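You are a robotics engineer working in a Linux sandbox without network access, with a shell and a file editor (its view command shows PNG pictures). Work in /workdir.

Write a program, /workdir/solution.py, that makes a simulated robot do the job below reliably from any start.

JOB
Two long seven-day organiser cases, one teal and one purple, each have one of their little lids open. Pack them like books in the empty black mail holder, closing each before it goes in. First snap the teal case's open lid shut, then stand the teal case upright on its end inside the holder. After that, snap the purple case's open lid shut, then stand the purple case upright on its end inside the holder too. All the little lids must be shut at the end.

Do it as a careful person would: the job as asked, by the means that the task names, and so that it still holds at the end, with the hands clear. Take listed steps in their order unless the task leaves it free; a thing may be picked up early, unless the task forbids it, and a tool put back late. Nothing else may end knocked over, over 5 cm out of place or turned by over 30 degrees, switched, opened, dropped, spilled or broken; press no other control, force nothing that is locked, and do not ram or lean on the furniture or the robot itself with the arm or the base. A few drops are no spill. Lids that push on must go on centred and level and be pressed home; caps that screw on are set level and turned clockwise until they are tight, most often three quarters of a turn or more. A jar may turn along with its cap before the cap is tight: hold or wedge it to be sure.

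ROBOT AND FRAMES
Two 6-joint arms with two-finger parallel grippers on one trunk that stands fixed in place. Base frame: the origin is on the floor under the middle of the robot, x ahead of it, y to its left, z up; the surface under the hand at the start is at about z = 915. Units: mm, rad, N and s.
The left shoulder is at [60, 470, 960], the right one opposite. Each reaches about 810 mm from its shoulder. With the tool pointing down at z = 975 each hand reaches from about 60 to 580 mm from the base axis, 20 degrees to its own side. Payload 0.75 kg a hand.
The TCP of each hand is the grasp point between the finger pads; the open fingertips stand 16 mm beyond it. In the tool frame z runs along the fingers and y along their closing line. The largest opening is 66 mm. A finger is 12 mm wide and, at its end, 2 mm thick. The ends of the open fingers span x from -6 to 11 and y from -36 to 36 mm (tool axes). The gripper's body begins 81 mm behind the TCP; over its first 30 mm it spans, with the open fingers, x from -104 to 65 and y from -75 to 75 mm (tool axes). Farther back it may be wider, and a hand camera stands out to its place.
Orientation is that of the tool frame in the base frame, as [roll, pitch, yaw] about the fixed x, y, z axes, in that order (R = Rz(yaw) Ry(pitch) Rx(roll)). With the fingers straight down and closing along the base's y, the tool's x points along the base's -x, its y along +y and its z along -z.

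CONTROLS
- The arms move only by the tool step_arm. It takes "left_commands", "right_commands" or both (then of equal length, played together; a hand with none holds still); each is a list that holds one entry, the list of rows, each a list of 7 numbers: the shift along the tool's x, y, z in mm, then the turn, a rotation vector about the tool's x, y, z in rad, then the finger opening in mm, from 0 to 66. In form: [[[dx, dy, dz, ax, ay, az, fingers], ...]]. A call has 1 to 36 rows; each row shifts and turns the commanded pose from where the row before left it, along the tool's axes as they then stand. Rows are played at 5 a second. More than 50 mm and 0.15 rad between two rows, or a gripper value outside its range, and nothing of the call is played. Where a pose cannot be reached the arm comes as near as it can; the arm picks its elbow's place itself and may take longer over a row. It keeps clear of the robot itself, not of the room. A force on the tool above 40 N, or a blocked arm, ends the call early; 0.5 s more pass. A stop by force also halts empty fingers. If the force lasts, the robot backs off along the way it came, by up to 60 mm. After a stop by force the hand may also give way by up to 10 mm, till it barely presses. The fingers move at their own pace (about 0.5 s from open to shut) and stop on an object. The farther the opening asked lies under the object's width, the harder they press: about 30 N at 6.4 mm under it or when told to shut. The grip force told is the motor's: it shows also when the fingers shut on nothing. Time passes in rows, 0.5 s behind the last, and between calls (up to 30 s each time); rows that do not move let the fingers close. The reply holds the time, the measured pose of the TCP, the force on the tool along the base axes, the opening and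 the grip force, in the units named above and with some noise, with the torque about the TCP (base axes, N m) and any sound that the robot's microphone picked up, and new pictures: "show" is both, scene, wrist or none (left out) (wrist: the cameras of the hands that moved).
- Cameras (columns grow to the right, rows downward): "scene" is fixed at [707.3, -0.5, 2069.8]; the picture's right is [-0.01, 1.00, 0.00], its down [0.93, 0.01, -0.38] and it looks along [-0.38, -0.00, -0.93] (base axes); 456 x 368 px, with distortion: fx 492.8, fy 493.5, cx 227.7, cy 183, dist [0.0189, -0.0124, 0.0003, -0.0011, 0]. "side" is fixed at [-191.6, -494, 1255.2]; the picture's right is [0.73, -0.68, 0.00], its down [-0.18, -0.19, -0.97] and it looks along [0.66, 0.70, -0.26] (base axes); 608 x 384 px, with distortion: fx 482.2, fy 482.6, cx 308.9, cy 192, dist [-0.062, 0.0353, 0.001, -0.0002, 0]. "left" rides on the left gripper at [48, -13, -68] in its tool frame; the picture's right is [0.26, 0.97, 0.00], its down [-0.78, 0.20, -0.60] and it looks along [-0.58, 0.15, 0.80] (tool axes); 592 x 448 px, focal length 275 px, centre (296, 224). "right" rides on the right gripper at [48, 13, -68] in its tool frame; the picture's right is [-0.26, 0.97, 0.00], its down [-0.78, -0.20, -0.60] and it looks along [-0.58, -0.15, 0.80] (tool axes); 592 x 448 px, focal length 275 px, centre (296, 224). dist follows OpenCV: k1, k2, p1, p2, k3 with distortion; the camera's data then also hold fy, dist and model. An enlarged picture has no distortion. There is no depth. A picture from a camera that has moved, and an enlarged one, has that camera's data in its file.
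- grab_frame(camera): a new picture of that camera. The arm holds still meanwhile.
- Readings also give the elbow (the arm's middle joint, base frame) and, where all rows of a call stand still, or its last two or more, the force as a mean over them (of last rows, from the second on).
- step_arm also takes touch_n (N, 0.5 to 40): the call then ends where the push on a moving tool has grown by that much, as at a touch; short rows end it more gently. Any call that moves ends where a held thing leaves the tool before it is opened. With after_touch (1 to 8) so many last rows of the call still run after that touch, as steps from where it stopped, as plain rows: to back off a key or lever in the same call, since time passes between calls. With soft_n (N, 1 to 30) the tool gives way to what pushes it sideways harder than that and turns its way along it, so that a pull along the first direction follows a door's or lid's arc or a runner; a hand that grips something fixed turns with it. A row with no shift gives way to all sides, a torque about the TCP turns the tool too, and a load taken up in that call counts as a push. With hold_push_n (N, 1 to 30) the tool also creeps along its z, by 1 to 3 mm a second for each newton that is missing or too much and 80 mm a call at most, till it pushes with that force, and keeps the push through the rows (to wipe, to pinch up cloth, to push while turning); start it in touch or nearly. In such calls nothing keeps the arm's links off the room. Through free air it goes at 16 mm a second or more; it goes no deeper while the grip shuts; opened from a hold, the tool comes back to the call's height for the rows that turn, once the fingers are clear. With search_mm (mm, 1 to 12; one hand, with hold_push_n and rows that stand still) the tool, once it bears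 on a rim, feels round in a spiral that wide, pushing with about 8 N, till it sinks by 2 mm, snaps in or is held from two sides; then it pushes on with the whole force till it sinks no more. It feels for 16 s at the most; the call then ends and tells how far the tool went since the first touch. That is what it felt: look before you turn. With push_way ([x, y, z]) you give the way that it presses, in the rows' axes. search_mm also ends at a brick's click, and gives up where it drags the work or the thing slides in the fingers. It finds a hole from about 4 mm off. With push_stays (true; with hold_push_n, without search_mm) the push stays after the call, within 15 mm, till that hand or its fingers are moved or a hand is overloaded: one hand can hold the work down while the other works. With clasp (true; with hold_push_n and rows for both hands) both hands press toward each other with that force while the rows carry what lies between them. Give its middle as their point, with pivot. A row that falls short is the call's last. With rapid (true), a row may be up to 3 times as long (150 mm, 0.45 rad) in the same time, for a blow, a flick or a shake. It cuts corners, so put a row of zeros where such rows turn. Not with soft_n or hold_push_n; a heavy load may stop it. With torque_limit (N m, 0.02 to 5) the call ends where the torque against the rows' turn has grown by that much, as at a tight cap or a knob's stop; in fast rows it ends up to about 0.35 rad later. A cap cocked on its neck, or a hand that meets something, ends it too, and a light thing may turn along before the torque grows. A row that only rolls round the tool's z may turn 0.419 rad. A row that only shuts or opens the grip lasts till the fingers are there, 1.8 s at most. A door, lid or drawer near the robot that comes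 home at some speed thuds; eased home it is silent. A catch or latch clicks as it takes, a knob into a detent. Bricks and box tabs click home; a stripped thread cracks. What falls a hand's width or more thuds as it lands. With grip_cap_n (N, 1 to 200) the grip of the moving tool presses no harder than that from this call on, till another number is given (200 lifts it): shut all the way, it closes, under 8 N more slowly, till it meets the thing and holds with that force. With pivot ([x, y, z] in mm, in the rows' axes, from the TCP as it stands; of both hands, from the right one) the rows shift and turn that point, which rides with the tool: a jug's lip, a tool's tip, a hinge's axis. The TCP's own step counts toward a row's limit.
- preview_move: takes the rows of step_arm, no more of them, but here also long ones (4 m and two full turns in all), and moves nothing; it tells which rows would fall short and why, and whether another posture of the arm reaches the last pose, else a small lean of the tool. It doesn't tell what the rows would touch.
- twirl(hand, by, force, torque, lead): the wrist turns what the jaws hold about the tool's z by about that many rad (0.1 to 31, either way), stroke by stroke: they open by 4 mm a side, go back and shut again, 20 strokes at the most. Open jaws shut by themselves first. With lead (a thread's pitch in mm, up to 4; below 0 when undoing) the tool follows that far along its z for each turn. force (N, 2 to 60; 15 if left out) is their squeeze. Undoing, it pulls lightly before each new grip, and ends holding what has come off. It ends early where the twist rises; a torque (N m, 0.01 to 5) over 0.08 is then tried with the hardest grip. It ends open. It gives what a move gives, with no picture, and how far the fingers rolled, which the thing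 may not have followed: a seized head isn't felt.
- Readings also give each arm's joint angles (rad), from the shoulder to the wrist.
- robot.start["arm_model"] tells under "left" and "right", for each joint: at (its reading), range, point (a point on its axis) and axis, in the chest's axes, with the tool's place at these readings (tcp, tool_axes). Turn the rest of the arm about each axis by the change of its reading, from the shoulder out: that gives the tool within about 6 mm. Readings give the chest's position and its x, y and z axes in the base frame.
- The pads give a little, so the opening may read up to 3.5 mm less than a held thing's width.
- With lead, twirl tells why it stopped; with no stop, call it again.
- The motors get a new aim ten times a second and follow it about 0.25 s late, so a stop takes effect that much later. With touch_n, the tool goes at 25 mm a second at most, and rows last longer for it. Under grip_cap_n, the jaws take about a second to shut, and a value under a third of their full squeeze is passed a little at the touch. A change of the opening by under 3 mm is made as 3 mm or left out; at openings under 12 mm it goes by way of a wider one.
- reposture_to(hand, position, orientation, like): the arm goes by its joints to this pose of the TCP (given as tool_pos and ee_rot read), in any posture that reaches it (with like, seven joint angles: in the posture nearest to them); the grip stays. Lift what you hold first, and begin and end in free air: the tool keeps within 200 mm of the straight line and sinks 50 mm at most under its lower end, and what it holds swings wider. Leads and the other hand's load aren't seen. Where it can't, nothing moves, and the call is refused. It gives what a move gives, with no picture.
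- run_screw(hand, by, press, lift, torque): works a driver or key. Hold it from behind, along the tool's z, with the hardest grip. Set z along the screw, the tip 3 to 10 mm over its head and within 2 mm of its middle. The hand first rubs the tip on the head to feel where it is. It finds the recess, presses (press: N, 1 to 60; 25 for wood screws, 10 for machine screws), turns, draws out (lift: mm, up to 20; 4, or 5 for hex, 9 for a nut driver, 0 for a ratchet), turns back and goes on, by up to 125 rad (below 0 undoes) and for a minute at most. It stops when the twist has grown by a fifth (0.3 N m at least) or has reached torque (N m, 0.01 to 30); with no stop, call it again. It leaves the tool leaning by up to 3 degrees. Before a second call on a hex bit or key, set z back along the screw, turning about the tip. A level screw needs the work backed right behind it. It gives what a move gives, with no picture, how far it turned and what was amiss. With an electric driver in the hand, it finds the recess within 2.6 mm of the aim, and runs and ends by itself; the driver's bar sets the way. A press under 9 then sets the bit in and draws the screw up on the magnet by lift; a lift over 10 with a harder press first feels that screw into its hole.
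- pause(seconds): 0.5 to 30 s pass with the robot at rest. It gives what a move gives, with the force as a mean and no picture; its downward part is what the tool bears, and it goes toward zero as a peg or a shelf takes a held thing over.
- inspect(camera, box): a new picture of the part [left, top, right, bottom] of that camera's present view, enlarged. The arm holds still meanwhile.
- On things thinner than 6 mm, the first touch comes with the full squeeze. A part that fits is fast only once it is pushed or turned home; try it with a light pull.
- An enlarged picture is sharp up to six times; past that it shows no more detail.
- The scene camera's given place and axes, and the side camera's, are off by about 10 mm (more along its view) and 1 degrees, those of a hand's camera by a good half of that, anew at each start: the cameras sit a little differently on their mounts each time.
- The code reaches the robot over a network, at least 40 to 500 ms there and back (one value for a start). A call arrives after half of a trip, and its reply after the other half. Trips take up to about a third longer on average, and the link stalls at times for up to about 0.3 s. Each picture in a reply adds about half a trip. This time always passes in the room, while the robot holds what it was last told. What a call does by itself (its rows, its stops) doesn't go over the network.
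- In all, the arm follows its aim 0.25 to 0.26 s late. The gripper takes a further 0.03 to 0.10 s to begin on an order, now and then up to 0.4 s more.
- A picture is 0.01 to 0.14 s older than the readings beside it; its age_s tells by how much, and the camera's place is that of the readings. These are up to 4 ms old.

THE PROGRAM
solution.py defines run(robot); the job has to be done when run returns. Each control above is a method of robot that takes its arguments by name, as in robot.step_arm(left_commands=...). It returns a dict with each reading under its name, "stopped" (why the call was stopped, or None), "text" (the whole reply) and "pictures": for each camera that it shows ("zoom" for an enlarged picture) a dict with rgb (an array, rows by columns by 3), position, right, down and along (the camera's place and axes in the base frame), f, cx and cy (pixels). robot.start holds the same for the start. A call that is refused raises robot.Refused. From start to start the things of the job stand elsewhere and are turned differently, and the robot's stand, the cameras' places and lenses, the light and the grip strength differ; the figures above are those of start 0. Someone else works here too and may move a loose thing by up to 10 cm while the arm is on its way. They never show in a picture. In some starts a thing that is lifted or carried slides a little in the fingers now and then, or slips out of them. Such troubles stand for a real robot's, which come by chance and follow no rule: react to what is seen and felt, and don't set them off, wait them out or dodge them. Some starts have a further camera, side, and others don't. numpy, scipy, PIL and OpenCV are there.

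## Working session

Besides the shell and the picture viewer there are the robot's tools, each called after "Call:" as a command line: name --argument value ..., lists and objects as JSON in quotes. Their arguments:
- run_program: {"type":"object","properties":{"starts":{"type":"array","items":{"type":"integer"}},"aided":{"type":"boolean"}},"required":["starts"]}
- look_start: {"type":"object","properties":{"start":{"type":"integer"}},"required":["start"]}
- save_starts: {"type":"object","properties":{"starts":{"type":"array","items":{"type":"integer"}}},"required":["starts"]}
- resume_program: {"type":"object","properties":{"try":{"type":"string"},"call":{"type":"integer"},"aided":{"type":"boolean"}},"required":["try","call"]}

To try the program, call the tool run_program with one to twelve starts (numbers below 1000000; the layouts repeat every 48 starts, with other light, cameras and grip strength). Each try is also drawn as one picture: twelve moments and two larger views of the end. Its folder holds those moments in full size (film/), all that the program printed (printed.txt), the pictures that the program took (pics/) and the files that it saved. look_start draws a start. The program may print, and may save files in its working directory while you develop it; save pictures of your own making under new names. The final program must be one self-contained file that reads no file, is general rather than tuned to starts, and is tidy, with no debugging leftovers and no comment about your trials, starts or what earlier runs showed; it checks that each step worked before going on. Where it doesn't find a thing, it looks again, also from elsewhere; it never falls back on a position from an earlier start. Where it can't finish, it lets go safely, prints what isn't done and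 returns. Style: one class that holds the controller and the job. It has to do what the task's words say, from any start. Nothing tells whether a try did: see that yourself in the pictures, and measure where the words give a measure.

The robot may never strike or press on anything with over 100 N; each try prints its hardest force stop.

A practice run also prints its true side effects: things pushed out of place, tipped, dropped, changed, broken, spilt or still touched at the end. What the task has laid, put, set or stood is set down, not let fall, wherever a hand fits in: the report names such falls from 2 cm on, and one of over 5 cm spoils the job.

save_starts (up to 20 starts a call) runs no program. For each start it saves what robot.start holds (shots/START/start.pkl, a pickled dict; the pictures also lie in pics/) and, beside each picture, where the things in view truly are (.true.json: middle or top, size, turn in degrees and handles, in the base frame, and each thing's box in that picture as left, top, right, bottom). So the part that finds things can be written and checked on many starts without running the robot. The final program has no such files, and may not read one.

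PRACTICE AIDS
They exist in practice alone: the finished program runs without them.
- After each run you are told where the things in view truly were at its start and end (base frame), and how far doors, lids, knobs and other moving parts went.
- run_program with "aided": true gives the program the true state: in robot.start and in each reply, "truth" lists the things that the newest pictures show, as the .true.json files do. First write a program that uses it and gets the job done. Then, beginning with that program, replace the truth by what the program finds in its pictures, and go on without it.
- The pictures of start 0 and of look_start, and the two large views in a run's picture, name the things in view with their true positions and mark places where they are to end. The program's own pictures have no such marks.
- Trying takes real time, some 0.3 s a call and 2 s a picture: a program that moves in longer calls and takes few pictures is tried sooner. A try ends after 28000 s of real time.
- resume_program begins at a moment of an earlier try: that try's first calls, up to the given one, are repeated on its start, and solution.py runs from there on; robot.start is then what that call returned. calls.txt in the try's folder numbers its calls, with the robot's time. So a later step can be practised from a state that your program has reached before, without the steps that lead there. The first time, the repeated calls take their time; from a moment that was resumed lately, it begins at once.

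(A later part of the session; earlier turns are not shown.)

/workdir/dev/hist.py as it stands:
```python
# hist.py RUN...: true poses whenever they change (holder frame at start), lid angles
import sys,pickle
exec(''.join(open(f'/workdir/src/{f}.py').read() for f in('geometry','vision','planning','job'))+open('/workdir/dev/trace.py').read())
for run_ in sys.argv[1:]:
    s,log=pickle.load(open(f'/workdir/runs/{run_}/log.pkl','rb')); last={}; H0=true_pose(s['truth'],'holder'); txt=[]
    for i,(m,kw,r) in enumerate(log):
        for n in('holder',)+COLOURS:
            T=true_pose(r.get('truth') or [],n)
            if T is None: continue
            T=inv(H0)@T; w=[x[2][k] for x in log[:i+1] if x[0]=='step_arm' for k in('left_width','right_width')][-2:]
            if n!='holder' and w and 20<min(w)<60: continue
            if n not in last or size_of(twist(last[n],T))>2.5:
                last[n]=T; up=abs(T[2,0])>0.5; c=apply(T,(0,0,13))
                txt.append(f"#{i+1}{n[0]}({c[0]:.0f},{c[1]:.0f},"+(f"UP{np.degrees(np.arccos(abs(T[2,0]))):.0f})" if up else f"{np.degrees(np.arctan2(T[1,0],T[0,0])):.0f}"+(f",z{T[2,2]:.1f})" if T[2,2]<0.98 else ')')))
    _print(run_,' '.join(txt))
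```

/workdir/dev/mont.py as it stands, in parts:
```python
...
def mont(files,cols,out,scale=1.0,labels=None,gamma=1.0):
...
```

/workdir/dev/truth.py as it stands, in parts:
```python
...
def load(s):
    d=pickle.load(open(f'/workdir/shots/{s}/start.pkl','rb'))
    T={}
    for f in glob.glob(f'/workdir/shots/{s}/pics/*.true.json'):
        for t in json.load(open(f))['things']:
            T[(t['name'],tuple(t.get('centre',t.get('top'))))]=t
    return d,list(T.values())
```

Call:
run_program --starts '[49,51,171,55,60,64,88,133,81,56]' --aided true

```text
start 49: the program ran to its end; ended at 617 s after 374 calls; force stops 2, the hardest at 40 N; side effects: none; picture: runs/014_start49/film.png
truly, at the start (base frame, mm): wednesday lid middle [515.0, 84.0, 971.0], turned to 70.0 degrees (shut 0.0, open 110.0); pill organiser middle [508.0, 95.0, 928.0], turned -151.0 degrees; mail holder top [392.0, 138.0, 919.0], turned 45.0 degrees; spare friday lid middle [570.0, 22.0, 971.0], turned to 70.0 degrees (shut 0.0, open 110.0); pill organiser middle [555.0, -46.0, 928.0], turned 67.0 degrees; mail holder middle [392.0, 138.0, 1040.0], turned 45.0 degrees; saturday lid middle [415.0, 53.0, 943.0], turned to -0.0 degrees (shut 0.0, open 110.0); friday lid middle [445.0, 69.0, 943.0], turned to -0.0 degrees (shut 0.0, open 110.0); thursday lid middle [475.0, 86.0, 943.0], turned to -0.0 degrees (shut 0.0, open 110.0); spare sunday lid middle [523.0, -143.0, 943.0], turned to -0.0 degrees (shut 0.0, open 110.0); spare monday lid middle [536.0, -112.0, 943.0], turned to -0.0 degrees (shut 0.0, open 110.0); spare tuesday lid middle [549.0, -80.0, 943.0], turned to -0.0 degrees (shut 0.0, open 110.0); tuesday lid middle [534.0, 119.0, 943.0],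 turned to -0.0 degrees (shut 0.0, open 110.0); spare wednesday lid middle [563.0, -49.0, 943.0], turned to -0.0 degrees (shut 0.0, open 110.0); monday lid middle [564.0, 136.0, 943.0], turned to -0.0 degrees (shut 0.0, open 110.0); spare thursday lid middle [576.0, -18.0, 943.0], turned to -0.0 degrees (shut 0.0, open 110.0)
truly, at the end (base frame, mm): wednesday lid middle [418.0, 147.0, 1038.0], turned to 0.0 degrees (shut 0.0, open 110.0); pill organiser middle [408.0, 162.0, 1038.0], turned 141.0 degrees; spare friday lid middle [372.0, 101.0, 970.0], turned to 0.0 degrees (shut 0.0, open 110.0); pill organiser middle [376.0, 118.0, 1038.0], turned -37.0 degrees; spare monday lid middle [372.0, 101.0, 1106.0], turned to 0.0 degrees (shut 0.0, open 110.0); spare sunday lid middle [372.0, 101.0, 1140.0], turned to 0.0 degrees (shut 0.0, open 110.0); spare tuesday lid middle [372.0, 101.0, 1072.0], turned to 0.0 degrees (shut 0.0, open 110.0)
truly, parts that move: wednesday lid turns from 0 (shut) to 110 (open) degrees: 70 at the start, -0 to 70.5 on the way, 0 at the end; spare friday lid turns from 0 (shut) to 110 (open) degrees: 70 at the start, -0 to 70 on the way, 0 at the end; saturday lid turns from 0 (shut) to 110 (open) degrees: -0 at the start, -0 to -0 on the way, 0 at the end; friday lid turns from 0 (shut) to 110 (open) degrees: -0 at the start, -0 to -0 on the way, 0 at the end; thursday lid turns from 0 (shut) to 110 (open) degrees: -0 at the start, -0 to -0 on the way, 0 at the end; spare sunday lid turns from 0 (shut) to 110 (open) degrees: -0 at the start, -0 to -0 on the way, 0 at the end; spare monday lid turns from 0 (shut) to 110 (open) degrees: -0 at the start, -0 to -0 on the way, 0 at the end; spare tuesday lid turns from 0 (shut) to 110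 (open) degrees: -0 at the start, -0 to -0 on the way, 0 at the end
setback: the right arm has met something
setback: the right arm has met something

start 51: the program ran to its end; ended at 374 s after 205 calls; force stops 0; side effects: none; picture: runs/014_start51/film.png
truly, at the start (base frame, mm): wednesday lid middle [522.0, -87.0, 971.0], turned to 70.0 degrees (shut 0.0, open 110.0); pill organiser middle [523.0, -74.0, 928.0], turned 175.0 degrees; mail holder top [375.0, 20.0, 919.0], turned 0.0 degrees; spare friday lid middle [311.0, -250.0, 971.0], turned to 70.0 degrees (shut 0.0, open 110.0); pill organiser middle [376.0, -225.0, 928.0], turned -170.0 degrees; spare saturday lid middle [274.0, -235.0, 943.0], turned to -0.0 degrees (shut 0.0, open 110.0); spare thursday lid middle [341.0, -223.0, 943.0], turned to -0.0 degrees (shut 0.0, open 110.0); spare wednesday lid middle [374.0, -217.0, 943.0], turned to -0.0 degrees (shut 0.0, open 110.0); sun lotion tube middle [405.0, -365.0, 965.0], turned -155.0 degrees; spare tuesday lid middle [408.0, -211.0, 943.0], turned to -0.0 degrees (shut 0.0, open 110.0); hand cream tube middle [470.0, -345.0, 982.0], turned -165.0 degrees; spare monday lid middle [441.0, -205.0, 943.0], turned to -0.0 degrees (shut 0.0, open 110.0); craft glue bottle middle [455.0, -450.0, 990.0], turned 180.0 degrees; spare sunday lid middle [475.0, -199.0, 943.0], turned to -0.0 degrees (shut 0.0, open 110.0); saturday lid middle [422.0, -57.0, 943.0], turned to -0.0 degrees (shut 0.0, open 110.0); friday lid middle [456.0, -60.0, 943.0], turned to -0.0 degrees (shut 0.0, open 110.0)
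truly, at the end (base frame, mm): wednesday lid middle [345.0, 14.0, 1038.0], turned to 0.0 degrees (shut 0.0, open 110.0); pill organiser middle [337.0, 29.0, 1038.0], turned 90.0 degrees; spare friday lid middle [435.0, 13.0, 1106.0], turned to 0.0 degrees (shut 0.0, open 110.0); pill organiser middle [427.0, 28.0, 1038.0], turned 90.0 degrees; saturday lid middle [345.0, 14.0, 1140.0], turned to 0.0 degrees (shut 0.0, open 110.0)
truly, parts that move: wednesday lid turns from 0 (shut) to 110 (open) degrees: 70 at the start, -0 to 70.4 on the way, 0 at the end; spare friday lid turns from 0 (shut) to 110 (open) degrees: 70 at the start, -0 to 70 on the way, 0 at the end; spare saturday lid turns from 0 (shut) to 110 (open) degrees: -0 at the start, -0 to -0 on the way, 0 at the end; spare thursday lid turns from 0 (shut) to 110 (open) degrees: -0 at the start, -0 to -0 on the way, 0 at the end; spare wednesday lid turns from 0 (shut) to 110 (open) degrees: -0 at the start, -0 to -0 on the way, 0 at the end; spare tuesday lid turns from 0 (shut) to 110 (open) degrees: -0 at the start, -0 to -0 on the way, 0 at the end; spare monday lid turns from 0 (shut) to 110 (open) degrees: -0 at the start, -0 to -0 on the way, 0 at the end; spare sunday lid turns from 0 (shut) to 110 (open) degrees: -0 at the start, -0 to -0 on the way, 0 at the end

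start 171: the program ran to its end; ended at 176 s after 95 calls; force stops 0; side effects: week box is still touched; week box fri is still touched; picture: runs/014_start171/film.png
truly, at the start (base frame, mm): wednesday lid middle [509.0, -89.0, 971.0], turned to 70.0 degrees (shut 0.0, open 110.0); pill organiser middle [511.0, -77.0, 928.0], turned 172.0 degrees; mail holder top [375.0, 20.0, 919.0], turned 0.0 degrees; spare friday lid middle [417.0, -259.0, 971.0], turned to 70.0 degrees (shut 0.0, open 110.0); pill organiser middle [468.0, -212.0, 928.0], turned -148.0 degrees; spare saturday lid middle [377.0, -259.0, 943.0], turned to -0.0 degrees (shut 0.0, open 110.0); spare thursday lid middle [435.0, -223.0, 943.0], turned to -0.0 degrees (shut 0.0, open 110.0); spare wednesday lid middle [464.0, -205.0, 943.0], turned to -0.0 degrees (shut 0.0, open 110.0); saturday lid middle [411.0, -55.0, 943.0], turned to -0.0 degrees (shut 0.0, open 110.0); sun lotion tube middle [405.0, -365.0, 965.0], turned -155.0 degrees; mail holder middle [375.0, 20.0, 1040.0], turned 0.0 degrees; spare tuesday lid middle [492.0, -187.0, 943.0], turned to -0.0 degrees (shut 0.0, open 110.0); friday lid middle [445.0, -59.0, 943.0], turned to -0.0 degrees (shut 0.0, open 110.0); hand cream tube middle [470.0, -345.0, 982.0], turned -165.0 degrees; thursday lid middle [478.0, -64.0, 943.0], turned to -0.0 degrees (shut 0.0, open 110.0); spare monday lid middle [521.0, -169.0, 943.0], turned to -0.0 degrees (shut 0.0, open 110.0)
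truly, at the end (base frame, mm): wednesday lid middle [600.0, -103.0, 984.0], turned to -0.0 degrees (shut 0.0, open 110.0); pill organiser middle [599.0, -118.0, 992.0], turned 175.0 degrees; mail holder top [375.0, 20.0, 919.0], turned 0.0 degrees; spare friday lid middle [415.0, -265.0, 971.0], turned to 69.8 degrees (shut 0.0, open 110.0); pill organiser middle [470.0, -224.0, 928.0], turned -153.0 degrees; friday lid middle [533.0, -97.0, 982.0], turned to -0.0 degrees (shut 0.0, open 110.0); saturday lid middle [499.0, -95.0, 981.0], turned to -0.0 degrees (shut 0.0, open 110.0); thursday lid middle [566.0, -100.0, 983.0], turned to -0.0 degrees (shut 0.0, open 110.0); spare sunday lid middle [557.0, -170.0, 943.0], turned to -0.0 degrees (shut 0.0, open 110.0); spare monday lid middle [527.0, -186.0, 943.0], turned to -0.0 degrees (shut 0.0, open 110.0); spare tuesday lid middle [496.0, -201.0, 943.0], turned to -0.0 degrees (shut 0.0, open 110.0); tuesday lid middle [634.0, -105.0, 984.0], turned to -0.0 degrees (shut 0.0, open 110.0); spare wednesday lid middle [466.0, -216.0, 943.0], turned to -0.0 degrees (shut 0.0, open 110.0); monday lid middle [668.0, -108.0, 985.0], turned to -0.0 degrees (shut 0.0, open 110.0); spare thursday lid middle [436.0, -232.0, 943.0], turned to -0.0 degrees (shut 0.0, open 110.0); sunday lid middle [702.0, -111.0, 986.0], turned to -0.0 degrees (shut 0.0, open 110.0)
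truly, parts that move: wednesday lid turns from 0 (shut) to 110 (open) degrees: 70 at the start, -0 to 70.2 on the way, -0 at the end; spare friday lid turns from 0 (shut) to 110 (open) degrees: 70 at the start, 69.8 to 70 on the way, 69.8 at the end; spare saturday lid turns from 0 (shut) to 110 (open) degrees: -0 at the start, -0 to -0 on the way, -0 at the end; spare thursday lid turns from 0 (shut) to 110 (open) degrees: -0 at the start, -0 to -0 on the way, -0 at the end; spare wednesday lid turns from 0 (shut) to 110 (open) degrees: -0 at the start, -0 to -0 on the way, -0 at the end; saturday lid turns from 0 (shut) to 110 (open) degrees: -0 at the start, -0 to -0 on the way, -0 at the end; spare tuesday lid turns from 0 (shut) to 110 (open) degrees: -0 at the start, -0 to -0 on the way, -0 at the end; friday lid turns from 0 (shut) to 110 (open) degrees: -0 at the start, -0 to -0 on the way, -0 at the end
setback: the teal case is not seen where it should be
setback: there is no place to lay the teal case down
setback: there is no place to lay the teal case down
setback: there is no place to lay the teal case down
setback: there is no place to lay the teal case down
setback: there is no place to lay the teal case down
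setback: there is no place to lay the teal case down
setback: there is no place to lay the teal case down
setback: there is no place to lay the teal case down
setback: there is no place to lay the teal case down
setback: there is no place to lay the teal case down
setback: there is no place to lay the teal case down
setback: there is no place to lay the teal case down
setback: there is no place to lay the teal case down
setback: there is no place to lay the teal case down
setback: there is no place to lay the teal case down
setback: there is no place to lay the teal case down
setback: there is no place to lay the teal case down
not done: the teal case doesn't stand in the holder
not done: a lid of the purple case is open
not done: the purple case doesn't stand in the holder

start 55: the program ran to its end; ended at 448 s after 254 calls; force stops 1, the hardest at 40 N; side effects: none; picture: runs/014_start55/film.png
truly, at the start (base frame, mm): wednesday lid middle [512.0, -22.0, 971.0], turned to 70.0 degrees (shut 0.0, open 110.0); pill organiser middle [514.0, -34.0, 928.0], turned 8.0 degrees; mail holder top [475.0, 120.0, 919.0], turned 0.0 degrees; spare friday lid middle [569.0, -107.0, 971.0], turned to 70.0 degrees (shut 0.0, open 110.0); pill organiser middle [501.0, -118.0, 928.0], turned -1.0 degrees; spare sunday lid middle [399.0, -124.0, 943.0], turned to -0.0 degrees (shut 0.0, open 110.0); spare monday lid middle [433.0, -125.0, 943.0], turned to -0.0 degrees (shut 0.0, open 110.0); sunday lid middle [414.0, -56.0, 943.0], turned to -0.0 degrees (shut 0.0, open 110.0); mail holder middle [475.0, 120.0, 1040.0], turned 0.0 degrees; spare tuesday lid middle [467.0, -125.0, 943.0], turned to -0.0 degrees (shut 0.0, open 110.0); monday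 lid middle [448.0, -52.0, 943.0], turned to -0.0 degrees (shut 0.0, open 110.0); spare wednesday lid middle [501.0, -126.0, 943.0], turned to -0.0 degrees (shut 0.0, open 110.0); sun lotion tube middle [505.0, -265.0, 965.0], turned -155.0 degrees; tuesday lid middle [481.0, -47.0, 943.0], turned to -0.0 degrees (shut 0.0, open 110.0); spare thursday lid middle [535.0, -127.0, 943.0], turned to -0.0 degrees (shut 0.0, open 110.0); hand cream tube middle [570.0, -245.0, 982.0], turned -165.0 degrees
truly, at the end (base frame, mm): wednesday lid middle [494.0, 105.0, 1038.0], turned to 0.0 degrees (shut 0.0, open 110.0); pill organiser middle [505.0, 119.0, 1038.0], turned -77.0 degrees; mail holder top [475.0, 120.0, 919.0], turned 0.0 degrees; spare friday lid middle [405.0, 106.0, 970.0], turned to 0.0 degrees (shut 0.0, open 110.0); pill organiser middle [416.0, 119.0, 1038.0], turned -77.0 degrees
truly, parts that move: wednesday lid turns from 0 (shut) to 110 (open) degrees: 70 at the start, -0 to 70 on the way, 0 at the end; spare friday lid turns from 0 (shut) to 110 (open) degrees: 70 at the start, -0 to 70 on the way, 0 at the end; spare sunday lid turns from 0 (shut) to 110 (open) degrees: -0 at the start, -0 to -0 on the way, 0 at the end; spare monday lid turns from 0 (shut) to 110 (open) degrees: -0 at the start, -0 to -0 on the way, 0 at the end; sunday lid turns from 0 (shut) to 110 (open) degrees: -0 at the start, -0 to -0 on the way, 0 at the end; spare tuesday lid turns from 0 (shut) to 110 (open) degrees: -0 at the start, -0 to -0 on the way, 0 at the end; monday lid turns from 0 (shut) to 110 (open) degrees: -0 at the start, -0 to -0 on the way, 0 at the end; spare wednesday lid turns from 0 (shut) to 110 (open) degrees: -0 at the start, -0 to -0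 on the way, 0 at the end
setback: the right arm has met something

start 60: the program ran to its end; ended at 566 s after 322 calls; force stops 1, the hardest at 40 N; side effects: none; picture: runs/014_start60/film.png
truly, at the start (base frame, mm): wednesday lid middle [352.0, 237.0, 971.0], turned to 70.0 degrees (shut 0.0, open 110.0); pill organiser middle [359.0, 226.0, 928.0], turned 35.0 degrees; mail holder top [216.0, 244.0, 919.0], turned 45.0 degrees; spare friday lid middle [446.0, 182.0, 971.0], turned to 70.0 degrees (shut 0.0, open 110.0); pill organiser middle [414.0, 120.0, 928.0], turned 52.0 degrees; friday lid middle [419.0, 259.0, 943.0], turned to -0.0 degrees (shut 0.0, open 110.0); thursday lid middle [392.0, 239.0, 943.0], turned to -0.0 degrees (shut 0.0, open 110.0); mail holder middle [216.0, 244.0, 1040.0], turned 45.0 degrees; saturday lid middle [447.0, 278.0, 943.0], turned to -0.0 degrees (shut 0.0, open 110.0); tuesday lid middle [336.0, 200.0, 943.0], turned to -0.0 degrees (shut 0.0, open 110.0); supper plan note middle [456.0, 541.0, 1100.0], turned -45.0 degrees; monday lid middle [308.0, 180.0, 943.0], turned to -0.0 degrees (shut 0.0, open 110.0); leaf magnet middle [453.0, 538.0, 1213.0], turned -45.0 degrees; pizza magnet middle [592.0, 401.0, 1105.0], turned -45.0 degrees; sunday lid middle [281.0, 161.0, 943.0], turned to -0.0 degrees (shut 0.0, open 110.0); spare saturday lid middle [483.0, 196.0, 943.0], turned to -0.0 degrees (shut 0.0, open 110.0)
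truly, at the end (base frame, mm): wednesday lid middle [235.0, 247.0, 1038.0], turned to 0.0 degrees (shut 0.0, open 110.0); pill organiser middle [242.0, 263.0, 1038.0], turned -32.0 degrees; mail holder top [216.0, 244.0, 919.0], turned 45.0 degrees; spare friday lid middle [173.0, 189.0, 970.0], turned to 0.0 degrees (shut 0.0, open 110.0); pill organiser middle [174.0, 206.0, 1038.0], turned -33.0 degrees; spare monday lid middle [173.0, 189.0, 1106.0], turned to 0.0 degrees (shut 0.0, open 110.0); spare sunday lid middle [173.0, 189.0, 1140.0], turned to 0.0 degrees (shut 0.0, open 110.0); spare tuesday lid middle [173.0, 189.0, 1072.0], turned to 0.0 degrees (shut 0.0, open 110.0); spare wednesday lid middle [173.0, 189.0, 1038.0], turned to 0.0 degrees (shut 0.0, open 110.0); spare thursday lid middle [173.0, 189.0, 1004.0], turned to 0.0 degrees (shut 0.0, open 110.0); mail holder middle [216.0, 244.0, 1040.0], turned 45.0 degrees; monday lid middle [235.0, 247.0, 1106.0], turned to 0.0 degrees (shut 0.0, open 110.0); sunday lid middle [235.0, 247.0, 1140.0], turned to 0.0 degrees (shut 0.0, open 110.0); tuesday lid middle [235.0, 247.0, 1072.0], turned to 0.0 degrees (shut 0.0, open 110.0); thursday lid middle [235.0, 247.0, 1004.0], turned to 0.0 degrees (shut 0.0, open 110.0); spare saturday lid middle [173.0, 189.0, 936.0], turned to 0.0 degrees (shut 0.0, open 110.0)
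truly, parts that move: wednesday lid turns from 0 (shut) to 110 (open) degrees: 70 at the start, -0 to 70 on the way, 0 at the end; spare friday lid turns from 0 (shut) to 110 (open) degrees: 70 at the start, -0 to 70 on the way, 0 at the end; friday lid turns from 0 (shut) to 110 (open) degrees: -0 at the start, -0 to -0 on the way, 0 at the end; thursday lid turns from 0 (shut) to 110 (open) degrees: -0 at the start, -0 to -0 on the way, 0 at the end; saturday lid turns from 0 (shut) to 110 (open) degrees: -0 at the start, -0 to -0 on the way, 0 at the end; tuesday lid turns from 0 (shut) to 110 (open) degrees: -0 at the start, -0 to -0 on the way, 0 at the end; monday lid turns from 0 (shut) to 110 (open) degrees: -0 at the start, -0 to -0 on the way, 0 at the end; sunday lid turns from 0 (shut) to 110 (open) degrees: -0 at the start, -0 to -0 on the way, 0 at the end
setback: the right arm has met something

start 64: the program ran to its end; ended at 511 s after 297 calls; force stops 0; side effects: none; picture: runs/014_start64/film.png
truly, at the start (base frame, mm): wednesday lid middle [317.0, 204.0, 971.0], turned to 70.0 degrees (shut 0.0, open 110.0); pill organiser middle [312.0, 216.0, 928.0], turned -156.0 degrees; mail holder top [216.0, 315.0, 919.0], turned 45.0 degrees; spare friday lid middle [371.0, 99.0, 971.0], turned to 70.0 degrees (shut 0.0, open 110.0); pill organiser middle [410.0, 156.0, 928.0], turned -135.0 degrees; mail holder middle [216.0, 315.0, 1040.0], turned 45.0 degrees; tuesday lid middle [340.0, 237.0, 943.0], turned to -0.0 degrees (shut 0.0, open 110.0); thursday lid middle [277.0, 209.0, 943.0], turned to -0.0 degrees (shut 0.0, open 110.0); monday lid middle [371.0, 251.0, 943.0], turned to -0.0 degrees (shut 0.0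, open 110.0); friday lid middle [246.0, 195.0, 943.0], turned to -0.0 degrees (shut 0.0, open 110.0); sunday lid middle [402.0, 265.0, 943.0], turned to -0.0 degrees (shut 0.0, open 110.0); saturday lid middle [215.0, 181.0, 943.0], turned to -0.0 degrees (shut 0.0, open 110.0); spare tuesday lid middle [428.0, 185.0, 943.0], turned to -0.0 degrees (shut 0.0, open 110.0); spare wednesday lid middle [404.0, 161.0, 943.0], turned to -0.0 degrees (shut 0.0, open 110.0); spare monday lid middle [452.0, 209.0, 943.0], turned to -0.0 degrees (shut 0.0, open 110.0); spare thursday lid middle [380.0, 137.0, 943.0], turned to -0.0 degrees (shut 0.0, open 110.0)
truly, at the end (base frame, mm): wednesday lid middle [265.0, 340.0, 1038.0], turned to 0.0 degrees (shut 0.0, open 110.0); pill organiser middle [259.0, 356.0, 1038.0], turned -39.0 degrees; mail holder top [216.0, 315.0, 919.0], turned 45.0 degrees; spare friday lid middle [178.0, 263.0, 1106.0], turned to 0.0 degrees (shut 0.0, open 110.0); pill organiser middle [169.0, 278.0, 1038.0], turned 141.0 degrees; spare saturday lid middle [178.0, 263.0, 1140.0], turned to 0.0 degrees (shut 0.0, open 110.0); spare thursday lid middle [178.0, 263.0, 1072.0], turned to 0.0 degrees (shut 0.0, open 110.0); spare wednesday lid middle [178.0, 263.0, 1038.0], turned to 0.0 degrees (shut 0.0, open 110.0); spare tuesday lid middle [178.0, 263.0, 1004.0], turned to 0.0 degrees (shut 0.0, open 110.0); spare monday lid middle [178.0, 263.0, 970.0], turned to 0.0 degrees (shut 0.0, open 110.0); mail holder middle [216.0, 315.0, 1040.0], turned 45.0 degrees; spare sunday lid middle [178.0, 263.0, 936.0], turned to 0.0 degrees (shut 0.0, open 110.0); monday lid middle [265.0, 340.0, 1106.0], turned to 0.0 degrees (shut 0.0, open 110.0);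 sunday lid middle [265.0, 340.0, 1140.0], turned to 0.0 degrees (shut 0.0, open 110.0); tuesday lid middle [265.0, 340.0, 1072.0], turned to 0.0 degrees (shut 0.0, open 110.0); thursday lid middle [265.0, 340.0, 1004.0], turned to 0.0 degrees (shut 0.0, open 110.0)
truly, parts that move: wednesday lid turns from 0 (shut) to 110 (open) degrees: 70 at the start, -0 to 70 on the way, 0 at the end; spare friday lid turns from 0 (shut) to 110 (open) degrees: 70 at the start, -0 to 70 on the way, 0 at the end; tuesday lid turns from 0 (shut) to 110 (open) degrees: -0 at the start, -0 to -0 on the way, 0 at the end; thursday lid turns from 0 (shut) to 110 (open) degrees: -0 at the start, -0 to -0 on the way, 0 at the end; monday lid turns from 0 (shut) to 110 (open) degrees: -0 at the start, -0 to 0.1 on the way, 0 at the end; friday lid turns from 0 (shut) to 110 (open) degrees: -0 at the start, -0 to -0 on the way, 0 at the end; sunday lid turns from 0 (shut) to 110 (open) degrees: -0 at the start, -0 to -0 on the way, 0 at the end; saturday lid turns from 0 (shut) to 110 (open) degrees: -0 at the start, -0 to -0 on the way, 0 at the end

start 88: the program ran to its end; ended at 531 s after 276 calls; force stops 0; side effects: none; picture: runs/014_start88/film.png
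truly, at the start (base frame, mm): wednesday lid middle [305.0, 273.0, 971.0], turned to 70.0 degrees (shut 0.0, open 110.0); pill organiser middle [315.0, 266.0, 928.0], turned 55.0 degrees; mail holder top [216.0, 315.0, 919.0], turned 45.0 degrees; spare friday lid middle [396.0, 168.0, 971.0], turned to 70.0 degrees (shut 0.0, open 110.0); pill organiser middle [443.0, 218.0, 928.0], turned -144.0 degrees; supper plan note middle [456.0, 612.0, 1100.0], turned -45.0 degrees; saturday lid middle [381.0, 345.0, 943.0], turned to -0.0 degrees (shut 0.0, open 110.0); friday lid middle [361.0, 317.0, 943.0], turned to -0.0 degrees (shut 0.0, open 110.0); pizza magnet middle [592.0, 472.0, 1105.0], turned -45.0 degrees; mail holder middle [216.0, 315.0, 1040.0], turned 45.0 degrees; plumber magnet middle [596.0, 469.0, 1185.0], turned -45.0 degrees; thursday lid middle [342.0, 289.0, 943.0], turned to -0.0 degrees (shut 0.0, open 110.0); lawn magnet middle [589.0, 476.0, 1025.0], turned -45.0 degrees; melon magnet middle [486.0, 578.0, 1345.0], turned -45.0 degrees; tuesday lid middle [303.0, 233.0, 943.0], turned to -0.0 degrees (shut 0.0, open 110.0); spare monday lid middle [493.0, 265.0, 943.0], turned to -0.0 degrees (shut 0.0, open 110.0)
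truly, at the end (base frame, mm): wednesday lid middle [206.0, 283.0, 1038.0], turned to 0.0 degrees (shut 0.0, open 110.0); pill organiser middle [189.0, 288.0, 1038.0], turned 133.0 degrees; spare friday lid middle [264.0, 340.0, 970.0], turned to 0.0 degrees (shut 0.0, open 110.0); pill organiser middle [260.0, 357.0, 1038.0], turned -59.0 degrees; mail holder middle [216.0, 315.0, 1040.0], turned 45.0 degrees; tuesday lid middle [206.0, 283.0, 1004.0], turned to 0.0 degrees (shut 0.0, open 110.0); monday lid middle [206.0, 283.0, 970.0], turned to 0.0 degrees (shut 0.0, open 110.0); sunday lid middle [206.0, 283.0, 936.0], turned to 0.0 degrees (shut 0.0, open 110.0); thursday lid middle [206.0, 283.0, 1072.0], turned to 0.0 degrees (shut 0.0, open 110.0); friday lid middle [206.0, 283.0, 1106.0], turned to 0.0 degrees (shut 0.0, open 110.0); saturday lid middle [206.0, 283.0, 1140.0], turned to 0.0 degrees (shut 0.0, open 110.0); spare thursday lid middle [264.0, 340.0, 1004.0], turned to 0.0 degrees (shut 0.0, open 110.0); spare wednesday lid middle [264.0, 340.0, 1038.0], turned to 0.0 degrees (shut 0.0, open 110.0); spare saturday lid middle [264.0, 340.0, 936.0], turned to 0.0 degrees (shut 0.0, open 110.0); spare tuesday lid middle [264.0, 340.0, 1072.0], turned to 0.0 degrees (shut 0.0, open 110.0); spare monday lid middle [264.0, 340.0, 1106.0], turned to 0.0 degrees (shut 0.0, open 110.0)
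truly, parts that move: wednesday lid turns from 0 (shut) to 110 (open) degrees: 70 at the start, -0 to 70 on the way, 0 at the end; spare friday lid turns from 0 (shut) to 110 (open) degrees: 70 at the start, -0 to 70 on the way, 0 at the end; saturday lid turns from 0 (shut) to 110 (open) degrees: -0 at the start, -0 to -0 on the way, 0 at the end; friday lid turns from 0 (shut) to 110 (open) degrees: -0 at the start, -0 to -0 on the way, 0 at the end; thursday lid turns from 0 (shut) to 110 (open) degrees: -0 at the start, -0 to -0 on the way, 0 at the end; tuesday lid turns from 0 (shut) to 110 (open) degrees: -0 at the start, -0 to -0 on the way, 0 at the end; spare monday lid turns from 0 (shut) to 110 (open) degrees: -0 at the start, -0 to -0 on the way, 0 at the end; monday lid turns from 0 (shut) to 110 (open) degrees: -0 at the start, -0 to -0 on the way, 0 at the end

start 133: the simulator could not run this start; take another

start 81: the program ran to its end; ended at 568 s after 329 calls; force stops 0; side effects: none; picture: runs/014_start81/film.png
truly, at the start (base frame, mm): wednesday lid middle [349.0, 200.0, 971.0], turned to 70.0 degrees (shut 0.0, open 110.0); pill organiser middle [357.0, 190.0, 928.0], turned 40.0 degrees; mail holder top [286.0, 244.0, 919.0], turned 45.0 degrees; spare friday lid middle [502.0, 140.0, 971.0], turned to 70.0 degrees (shut 0.0, open 110.0); pill organiser middle [482.0, 74.0, 928.0], turned 63.0 degrees; mail holder middle [286.0, 244.0, 1040.0], turned 45.0 degrees; friday lid middle [414.0, 228.0, 943.0], turned to -0.0 degrees (shut 0.0, open 110.0); saturday lid middle [440.0, 250.0, 943.0], turned to -0.0 degrees (shut 0.0, open 110.0); thursday lid middle [388.0, 206.0, 943.0], turned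 to -0.0 degrees (shut 0.0, open 110.0); tuesday lid middle [336.0, 162.0, 943.0], turned to -0.0 degrees (shut 0.0, open 110.0); leaf magnet middle [523.0, 538.0, 1213.0], turned -45.0 degrees; supper plan note middle [527.0, 541.0, 1100.0], turned -45.0 degrees; monday lid middle [310.0, 140.0, 943.0], turned to -0.0 degrees (shut 0.0, open 110.0); sunday lid middle [284.0, 118.0, 943.0], turned to -0.0 degrees (shut 0.0, open 110.0); pizza magnet middle [663.0, 401.0, 1105.0], turned -45.0 degrees; plumber magnet middle [667.0, 398.0, 1185.0], turned -45.0 degrees
truly, at the end (base frame, mm): wednesday lid middle [336.0, 270.0, 1038.0], turned to 0.0 degrees (shut 0.0, open 110.0); pill organiser middle [331.0, 287.0, 1038.0], turned 111.0 degrees; spare friday lid middle [265.0, 204.0, 970.0], turned to 0.0 degrees (shut 0.0, open 110.0); pill organiser middle [269.0, 221.0, 1038.0], turned -42.0 degrees; spare monday lid middle [265.0, 204.0, 1106.0], turned to 0.0 degrees (shut 0.0, open 110.0); spare sunday lid middle [265.0, 204.0, 1140.0], turned to 0.0 degrees (shut 0.0, open 110.0); spare tuesday lid middle [265.0, 204.0, 1072.0], turned to 0.0 degrees (shut 0.0, open 110.0); spare wednesday lid middle [265.0, 204.0, 1038.0], turned to 0.0 degrees (shut 0.0, open 110.0); spare thursday lid middle [265.0, 204.0, 1004.0], turned to 0.0 degrees (shut 0.0, open 110.0); mail holder middle [286.0, 244.0, 1040.0], turned 45.0 degrees; spare saturday lid middle [265.0, 204.0, 936.0], turned to 0.0 degrees (shut 0.0, open 110.0); monday lid middle [336.0, 270.0, 1106.0], turned to 0.0 degrees (shut 0.0, open 110.0); sunday lid middle [336.0, 270.0, 1140.0], turned to 0.0 degrees (shut 0.0, open 110.0); tuesday lid middle [336.0, 270.0, 1072.0], turned to 0.0 degrees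 (shut 0.0, open 110.0); thursday lid middle [336.0, 270.0, 1004.0], turned to 0.0 degrees (shut 0.0, open 110.0); friday lid middle [336.0, 270.0, 970.0], turned to 0.0 degrees (shut 0.0, open 110.0)
truly, parts that move: wednesday lid turns from 0 (shut) to 110 (open) degrees: 70 at the start, -0 to 70 on the way, 0 at the end; spare friday lid turns from 0 (shut) to 110 (open) degrees: 70 at the start, -0 to 70 on the way, 0 at the end; friday lid turns from 0 (shut) to 110 (open) degrees: -0 at the start, -0 to -0 on the way, 0 at the end; saturday lid turns from 0 (shut) to 110 (open) degrees: -0 at the start, -0 to -0 on the way, 0 at the end; thursday lid turns from 0 (shut) to 110 (open) degrees: -0 at the start, -0 to -0 on the way, 0 at the end; tuesday lid turns from 0 (shut) to 110 (open) degrees: -0 at the start, -0 to -0 on the way, 0 at the end; monday lid turns from 0 (shut) to 110 (open) degrees: -0 at the start, -0 to 0.1 on the way, 0 at the end; sunday lid turns from 0 (shut) to 110 (open) degrees: -0 at the start, -0 to -0 on the way, 0 at the end

start 56: the program ran to its end; ended at 708 s after 341 calls; force stops 1, the hardest at 40 N; side effects: none; picture: runs/014_start56/film.png
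truly, at the start (base frame, mm): wednesday lid middle [312.0, 169.0, 971.0], turned to 70.0 degrees (shut 0.0, open 110.0); pill organiser middle [304.0, 178.0, 928.0], turned -138.0 degrees; mail holder top [216.0, 244.0, 919.0], turned 45.0 degrees; spare friday lid middle [321.0, 30.0, 971.0], turned to 70.0 degrees (shut 0.0, open 110.0); pill organiser middle [380.0, 67.0, 928.0], turned -158.0 degrees; mail holder middle [216.0, 244.0, 1040.0], turned 45.0 degrees; monday lid middle [349.0, 230.0, 943.0], turned to -0.0 degrees (shut 0.0, open 110.0); sunday lid middle [375.0, 252.0, 943.0], turned to -0.0 degrees (shut 0.0, open 110.0); tuesday lid middle [324.0, 207.0, 943.0], turned to -0.0 degrees (shut 0.0, open 110.0); thursday lid middle [273.0, 162.0, 943.0], turned to -0.0 degrees (shut 0.0, open 110.0); friday lid middle [248.0, 139.0, 943.0], turned to -0.0 degrees (shut 0.0, open 110.0); saturday lid middle [223.0, 116.0, 943.0], turned to -0.0 degrees (shut 0.0, open 110.0); leaf magnet middle [453.0, 538.0, 1213.0], turned -45.0 degrees; supper plan note middle [456.0, 541.0, 1100.0], turned -45.0 degrees; spare wednesday lid middle [377.0, 75.0, 943.0], turned to -0.0 degrees (shut 0.0, open 110.0); spare tuesday lid middle [408.0, 87.0, 943.0], turned to -0.0 degrees (shut 0.0, open 110.0)
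truly, at the end (base frame, mm): wednesday lid middle [249.0, 282.0, 1038.0], turned to 0.0 degrees (shut 0.0, open 110.0); pill organiser middle [266.0, 277.0, 1038.0], turned 140.0 degrees; spare friday lid middle [181.0, 198.0, 1106.0], turned to 0.0 degrees (shut 0.0, open 110.0); pill organiser middle [167.0, 209.0, 1038.0], turned 140.0 degrees; spare saturday lid middle [181.0, 198.0, 1140.0], turned to 0.0 degrees (shut 0.0, open 110.0); spare thursday lid middle [181.0, 198.0, 1072.0], turned to 0.0 degrees (shut 0.0, open 110.0); spare wednesday lid middle [181.0, 198.0, 1038.0], turned to 0.0 degrees (shut 0.0, open 110.0); spare tuesday lid middle [181.0, 198.0, 1004.0], turned to 0.0 degrees (shut 0.0, open 110.0); mail holder middle [216.0, 244.0, 1040.0], turned 45.0 degrees; friday lid middle [249.0, 282.0, 1106.0], turned to 0.0 degrees (shut 0.0, open 110.0); saturday lid middle [249.0, 282.0, 1140.0], turned to 0.0 degrees (shut 0.0, open 110.0); spare monday lid middle [181.0, 198.0, 970.0], turned to 0.0 degrees (shut 0.0, open 110.0); thursday lid middle [249.0, 282.0, 1072.0], turned to 0.0 degrees (shut 0.0, open 110.0); tuesday lid middle [249.0, 282.0, 1004.0], turned to 0.0 degrees (shut 0.0, open 110.0); spare sunday lid middle [181.0, 198.0, 936.0], turned to 0.0 degrees (shut 0.0, open 110.0); monday lid middle [249.0, 282.0, 970.0], turned to 0.0 degrees (shut 0.0, open 110.0)
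truly, parts that move: wednesday lid turns from 0 (shut) to 110 (open) degrees: 70 at the start, -0 to 70 on the way, 0 at the end; spare friday lid turns from 0 (shut) to 110 (open) degrees: 70 at the start, -0 to 70 on the way, 0 at the end; monday lid turns from 0 (shut) to 110 (open) degrees: -0 at the start, -0 to -0 on the way, 0 at the end; sunday lid turns from 0 (shut) to 110 (open) degrees: -0 at the start, -0 to -0 on the way, 0 at the end; tuesday lid turns from 0 (shut) to 110 (open) degrees: -0 at the start, -0 to -0 on the way, 0 at the end; thursday lid turns from 0 (shut) to 110 (open) degrees: -0 at the start, -0 to -0 on the way, 0 at the end; friday lid turns from 0 (shut) to 110 (open) degrees: -0 at the start, -0 to 0.1 on the way, 0 at the end; saturday lid turns from 0 (shut) to 110 (open) degrees: -0 at the start, -0 to -0 on the way, 0 at the end
setback: the left arm has met something
setback: the teal case has slipped out of the fingers
```

```bash
cd /workdir; grep -v 'move #\|no place\|^lay_down' runs/014_start171/trace.txt | sed 's/ eh([^)]*)//; s/ ep([^)]*)//' | cut -c1-200 | tail -n +8 | head -40
```

```text
drag teal #12 t=22
  stroke 0s right risk 0.0 z[ 0.  -0.5 -0.9] x[ 0.9  0.4 -0.2] at [61.5  1.4 53.8] [ 70.6 -37.7  -0. ]
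   look #24 h:58/105,106/113,56/64 t:171/208,255/321,157/211 p:72/80,233/316,21/25 skew(-2 -5 -7|-0.4 -1.3 0.5) et(0 1 -0|-0.9 0.2 -0.0)
   look #29 h:35/73 t:85/148 p:0/0 skew(-2 -5 -5|-0.3 -1.6 0.4) et(1 1 -0|-0.9 0.1 0.2)
   press 7 #34 (3 -0 -7|0.7 -0.2 -0.5) [3.2, 3.1, 11.3]
   press 7 #35 (62 -28 1|0.8 -0.5 1.0) [-20.0, -7.6, 13.8]
   press 7 #36 (8 -9 0|-1.2 0.1 -0.0) [-16.2, -5.1, 15.4]
   look #45 h:71/105,159/184,33/54 t:189/221,130/287,127/173 p:115/125,200/312,56/73 skew(-1 -3 -4|-0.4 -1.9 0.8) et(-1 3 -0|-0.7 0.1 -0.4)
shut_lid teal #45 t=88
  stroke 0s right risk 0.9 z[-0.5 -0.2 -0.8] x[-0.9  0.1  0.5] at [  6.4 -10.5  52. ] 
   look #51 h:65/105,117/124,22/36 t:239/263,127/247,261/289 p:127/155,198/313,47/57 skew(-1 -15 -8|0.8 1.7 0.6) et(2 3 -0|-0.8 0.1 -0.2)
   look #56 h:0/0 t:108/121 p:19/158 skew(-1 -16 -8|0.9 1.3 0.7) et(2 3 -0|-0.8 0.1 -0.2)
   look #60 h:0/0 t:135/218 p:1/57 skew(-1 -16 -9|2.0 1.2 1.4) et(2 3 -0|-0.9 0.1 -0.3)
     ! 64 ['heard'] None
   press 8 #64 (2 2 -2|0.3 -1.0 0.1) [6.8, 5.3, 14.0]
   look #71 h:65/105,120/142,20/25 t:252/280,138/267,373/413 p:133/148,204/313,99/112 skew(-1 -15 -8|1.0 1.8 0.9) et(2 4 -0|-0.9 0.1 -0.4)
take teal #71 t=134
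  slots 6s [ 0.1  0.1 12.1  1.3  0. ]
  plan_standing 3s right risk 5.2 pick 4.8 face 0 from (213,-136,172) grasp [70.9 -4.  23.4] z[-0.3  0.  -1. ] x[-1.   0.   0.3] slot [-39.   19.5] facing 90 tilt 0
      q5=0.72@6 m0.57 cW=17@3
   look #76 h:63/104,133/155,29/31 t:152/169,111/275,128/152 p:15/15,206/313,65/87 skew(-1 -15 -8|1.1 2.2 1.2) et(2 3 -0|-0.9 0.1 -0.2)
   look #78 h:22/25 t:121/152 p:55/68 skew(-1 -16 -8|1.2 2.1 1.1) et(1 3 -0|-0.9 0.1 -0.1)
   SLID #95
   look #95 h:58/105,164/196,5/10 t:0/50,0/21,194/408 p:6/12,174/312,81/123 skew(-2 -16 -8|1.4 1.6 1.0) slip(21 -4 -16|-1.4 -70.2 -2.1) w27.6 et(-65 31 -60|81.3 50.0 -54.0)
PRINT setback: the teal case is not seen where it should be
PRINT not done: the teal case doesn't stand in the holder
PRINT not done: a lid of the purple case is open
PRINT not done: the purple case doesn't stand in the holder
end #95 real 944s {'grab_frame:scene': (1, 1.8), 'grab_frame:side': (1, 1.7), 'inspect:scene': (8, 3.9), 'inspect:side': (8, 1.5), 'step_arm:': (65, 12.2), 'grab_frame:right': (12, 1.3)}
```

```bash
cd /workdir; for s in 49 55 60 56; do echo == $s; grep -v 'move #' runs/014_start$s/trace.txt | sed 's/ eh([^)]*)//; s/ skew([^)]*)//' | grep -B4 -A1 'met something\|slipped' | cut -c1-180; done
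```

```text
== 49
  stroke 0s right risk 0.0 z[-0.5 -0.4 -0.8] x[-0.8  0.6  0.1] at [74.6  5.3 50.3] [-52.4 -60.5  -0.1]
   look #22 h:128/219,71/87,63/158 t:132/156,260/296,7/108 p:313/336,218/279,0/0 et(3 9 -0|-0.5 -0.4 -0.1) ep(2 9 -1|0.3 0.5 -0.1)
   look #31 h:4/68 t:40/101 p:0/0 et(2 9 -0|-0.5 -0.4 -0.1) ep(2 9 -1|0.3 0.5 -0.0)
     ! 37 [] stopped in row 5 (right hand): the force on the tool passed its limit at 40 N (the readings are from after the stop); the commanded pose is now the measured one
PRINT setback: the right arm has met something
back_off  #37 t=72
--
  stroke 0s right risk 0.0 z[-0.5 -0.4 -0.8] x[-0.9  0.3  0.4] at [74.4  4.4 51. ] [-52.4 -60.5  -0. ]
   look #54 h:116/202,79/100,5/181 t:159/180,253/291,56/152 p:317/336,224/280,0/0 et(3 10 -0|-0.6 -0.4 -0.1) ep(2 10 -1|0.3 0.5 0.0)
   look #61 h:0/128 t:52/99 p:0/0 et(2 10 -0|-0.6 -0.4 -0.1) ep(2 10 -1|0.3 0.5 0.0)
     ! 71 [] stopped in row 4 (right hand): the force on the tool passed its limit at 40 N (the readings are from after the stop); the commanded pose is now the measured one
PRINT setback: the right arm has met something
back_off  #71 t=136
== 55
   look #182 h:0/11 t:0/0 p:86/125 et(-3 -2 1|-1.0 -0.5 -1.0) ep(-3 -2 -0|0.8 -0.0 0.4)
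   press 8 #186 (3 2 -3|1.6 -1.8 -0.1) [3.8, 4.4, 4.6]
   press 12 #187 (0 1 -3|-0.7 -0.9 1.0) [1.7, 4.3, 15.9]
     ! 188 ['heard'] stopped in row 11 (right hand): the force on the tool passed its limit at 40 N (the readings are from after the stop); the commanded pose is now the measured o
PRINT setback: the right arm has met something
back_off  #188 t=333
== 60
   look #272 h:0/0 t:0/0 p:208/240 et(5 2 0|-0.4 -0.3 -0.7) ep(6 1 0|0.1 -0.2 -0.3)
   look #282 h:109/179,120/144,0/0 t:87/114,0/0,0/0 p:95/189,134/144,192/242 slip(-0 -1 -0|-0.9 -0.2 -1.0) w49.6 et(5 2 0|-0.4 -0.3 -0.8) ep(5 1 -0|0.3 0.2 -0.2)
stand  #282 t=505
     ! 283 [] stopped in row 5 (right hand): the force on the tool passed its limit at 40 N (the readings are from after the stop); the commanded pose is now the measured one
PRINT setback: the right arm has met something
back_off  #283 t=510
== 56
take teal #89 t=192
  plan_standing 2s left risk 6.6 pick 0.2 face 0 from (221,-51,-105) grasp [-102.8   -4.    23. ] z[ 1.   0.  -0.3] x[0.3 0.  1. ] slot [ 54.  -26.5] facing -90 tilt -0
      q5=2.04@0 m0.15 fH=2@6 own=17@0 cW=10@4
     ! 92 [] stopped in row 13 (left hand): the force on the tool passed its limit at 40 N (the readings are from after the stop); the commanded pose is now the measured one
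PRINT setback: the left arm has met something
back_off  #92 t=206
--
  plan_standing 4s left risk 8.5 pick 0.2 face 0 from (221,-51,-105) grasp [-70.1  -4.   22.9] z[ 0.7  0.  -0.7] x[0.7 0.  0.7] goal (200,-65,-105)
   look #117 h:135/198,175/212,20/26 t:242/253,183/217,124/168 p:206/343,205/243,0/0 et(5 3 -0|0.3 -0.4 0.0) ep(5 1 -1|-1.1 -0.4 -0.3)
   look #119 h:27/27 t:126/145 p:0/0 et(5 3 -0|0.3 -0.5 -0.0) ep(4 1 -1|-1.1 -0.4 -0.3)
     ! 123 [] stopped in row 10 (left hand): the held thing left the tool; the commanded pose is now the measured one
PRINT setback: the teal case has slipped out of the fingers
back_off  #123 t=290
```

```bash
cd /workdir; cat dev/calls.py | head -12; python dev/calls.py 014_start171 79 93 | cut -c1-190; python dev/hist.py 014_start171 | tail -8 | cut -c1-200
```

```text
import pickle,sys,numpy as np
s,log=pickle.load(open(f'/workdir/runs/{sys.argv[1]}/log.pkl','rb'))
np.set_printoptions(suppress=True,linewidth=200,precision=1)
for i in range(int(sys.argv[2])-1,min(int(sys.argv[3]),len(log))):
    m,kw,r=log[i]
    if m=='step_arm':
        side='left' if 'left_commands' in kw else 'right'; rows=np.array(kw[side+'_commands'][0]); t=rows.sum(0)
        print(i+1,side[0],len(rows),'sum',t[:3],np.degrees(t[3:6]),'->',r[side+'_tool_pos'],r[side+'_joint angles'],'F',r[side+'_ft_force'],'w',r[side+'_width'],{k:v for k,v in kw.items() if 'comm' not in k and k!='push_way'} or '',r['stopped'] or '',r.get('heard',''))
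    else: print(i+1,m,kw.get('camera'))
79 r 3 sum [-0.4 -0.2 12.8] [-0.3 -0.5 -0.6] -> [510.0, -110.3, 967.3] [0.738, 0.75, 0.0, 0.744, -0.185, 1.506, -2.292] F [17.1, 19.1, 10.0] w 65.8   
80 r 3 sum [ 0.   2.4 11. ] [-1.5 -0.7 -0.2] -> [512.2, -114.9, 968.6] [0.731, 0.752, 0.0, 0.737, -0.19, 1.52, -2.3] F [-21.9, -18.2, -3.2] w 65.8   
81 r 3 sum [-4.6 -2.4  6.9] [-0.2 -0.6  0. ] -> [512.8, -112.2, 967.3] [0.733, 0.757, 0.0, 0.733, -0.188, 1.511, -2.297] F [-19.1, -15.1, 1.3] w 66.0   
82 r 2 sum [-2.4  2.3  2.8] [-0.9 -0.5 -0.1] -> [512.4, -113.0, 967.5] [0.733, 0.757, 0.0, 0.731, -0.192, 1.517, -2.288] F [-7.4, -5.7, 6.8] w 66.0   
83 r 2 sum [-1.6 -0.8  3.1] [ 0.2 -0.3 -0.8] -> [511.5, -112.3, 960.9] [0.735, 0.763, 0.0, 0.742, -0.187, 1.51, -2.302] F [5.8, 6.7, 6.0] w 65.8   
84 r 7 sum [ 2.8  1.8 31.2] [-0.3  0.2  0.8] -> [517.9, -114.6, 935.6] [0.724, 0.78, 0.0, 0.792, -0.192, 1.443, -2.299] F [10.4, 12.4, 19.0] w 65.1   
85 r 2 sum [ 0.4 -0.6  4.8] [ 0.4 -0.2  0.5] -> [519.7, -114.2, 935.4] [0.721, 0.78, 0.0, 0.794, -0.185, 1.431, -2.292] F [8.9, 11.4, 21.3] w 65.3   
86 r 2 sum [-0.9  0.3  4.1] [-0.5  0.  -0.2] -> [519.8, -114.2, 935.4] [0.721, 0.78, 0.0, 0.794, -0.187, 1.429, -2.292] F [-4.5, -1.7, 16.6] w 65.3   
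87 r 2 sum [-0.7  1.1  4.3] [-0.5 -0.3 -0.2] -> [520.6, -113.8, 935.1] [0.723, 0.777, 0.0, 0.805, -0.192, 1.419, -2.29] F [12.0, 13.7, 26.6] w 65.3   
88 r 3 sum [-0.4 -0.2  0.8] [-0.1 -0.6  0. ] -> [520.5, -114.0, 935.3] [0.723, 0.778, 0.0, 0.801, -0.192, 1.422, -2.29] F [-16.8, -11.7, 13.3] w 65.8   
89 r 2 sum [-1.6  0.7  3.9] [-0.4 -0.5 -0. ] -> [520.4, -114.1, 935.4] [0.723, 0.78, 0.0, 0.796, -0.19, 1.428, -2.29] F [-16.1, -10.5, 14.7] w 66.0   
90 r 2 sum [ 0. -0. -0.] [-0.  0. -0.] -> [520.3, -113.4, 935.3] [0.723, 0.782, 0.0, 0.792, -0.188, 1.429, -2.295] F [-8.0, -2.5, 19.1] w 29.7   
91 r 8 sum [ 11.5   0.8 -48.6] [ 0.  -0.  -0.1] -> [520.0, -120.4, 947.8] [0.714, 0.866, 0.0, 0.59, -0.185, 1.627, -2.328] F [-25.4, -22.1, -7.8] w 27.6   
92 r 9 sum [ 10.4  -5.5 -55.6] [5.1 4.6 0.3] -> [521.4, -113.9, 979.9] [0.719, 0.822, 0.0, 0.569, -0.182, 1.616, -2.332] F [13.6, 10.7, -1.1] w 27.6   
93 grab_frame right
014_start171 #1h(0,0,0) #1t(136,-97,172) #1p(93,-232,-148) #35t(199,-123,171) #36t(207,-132,172) #36p(94,-235,-150) #37t(210,-138,173) #37p(94,-240,-152) #62t(212,-136,173) #64t(214,-134,173) #79t(213
```

```bash
cd /workdir; ls runs/014_start171/pics | tail -8; python - <<'E'
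import sys,pickle,cv2,numpy as np
sys.path.insert(0,'dev'); from mont import mont
s,log=pickle.load(open('runs/014_start171/log.pkl','rb'))
ims=[list(r['pictures'].values())[0]['rgb'][...,::-1].copy() for n,k,r in log[73:] if n!='step_arm']
mont([ims[0],ims[1],ims[3],ims[4],ims[5],ims[6]],3,'/tmp/a.png',0.7)
E
```

```text
096_right.json
096_right.png
113_right.json
113_right.png
114_zoom.json
114_zoom.png
115_zoom.json
115_zoom.png
```

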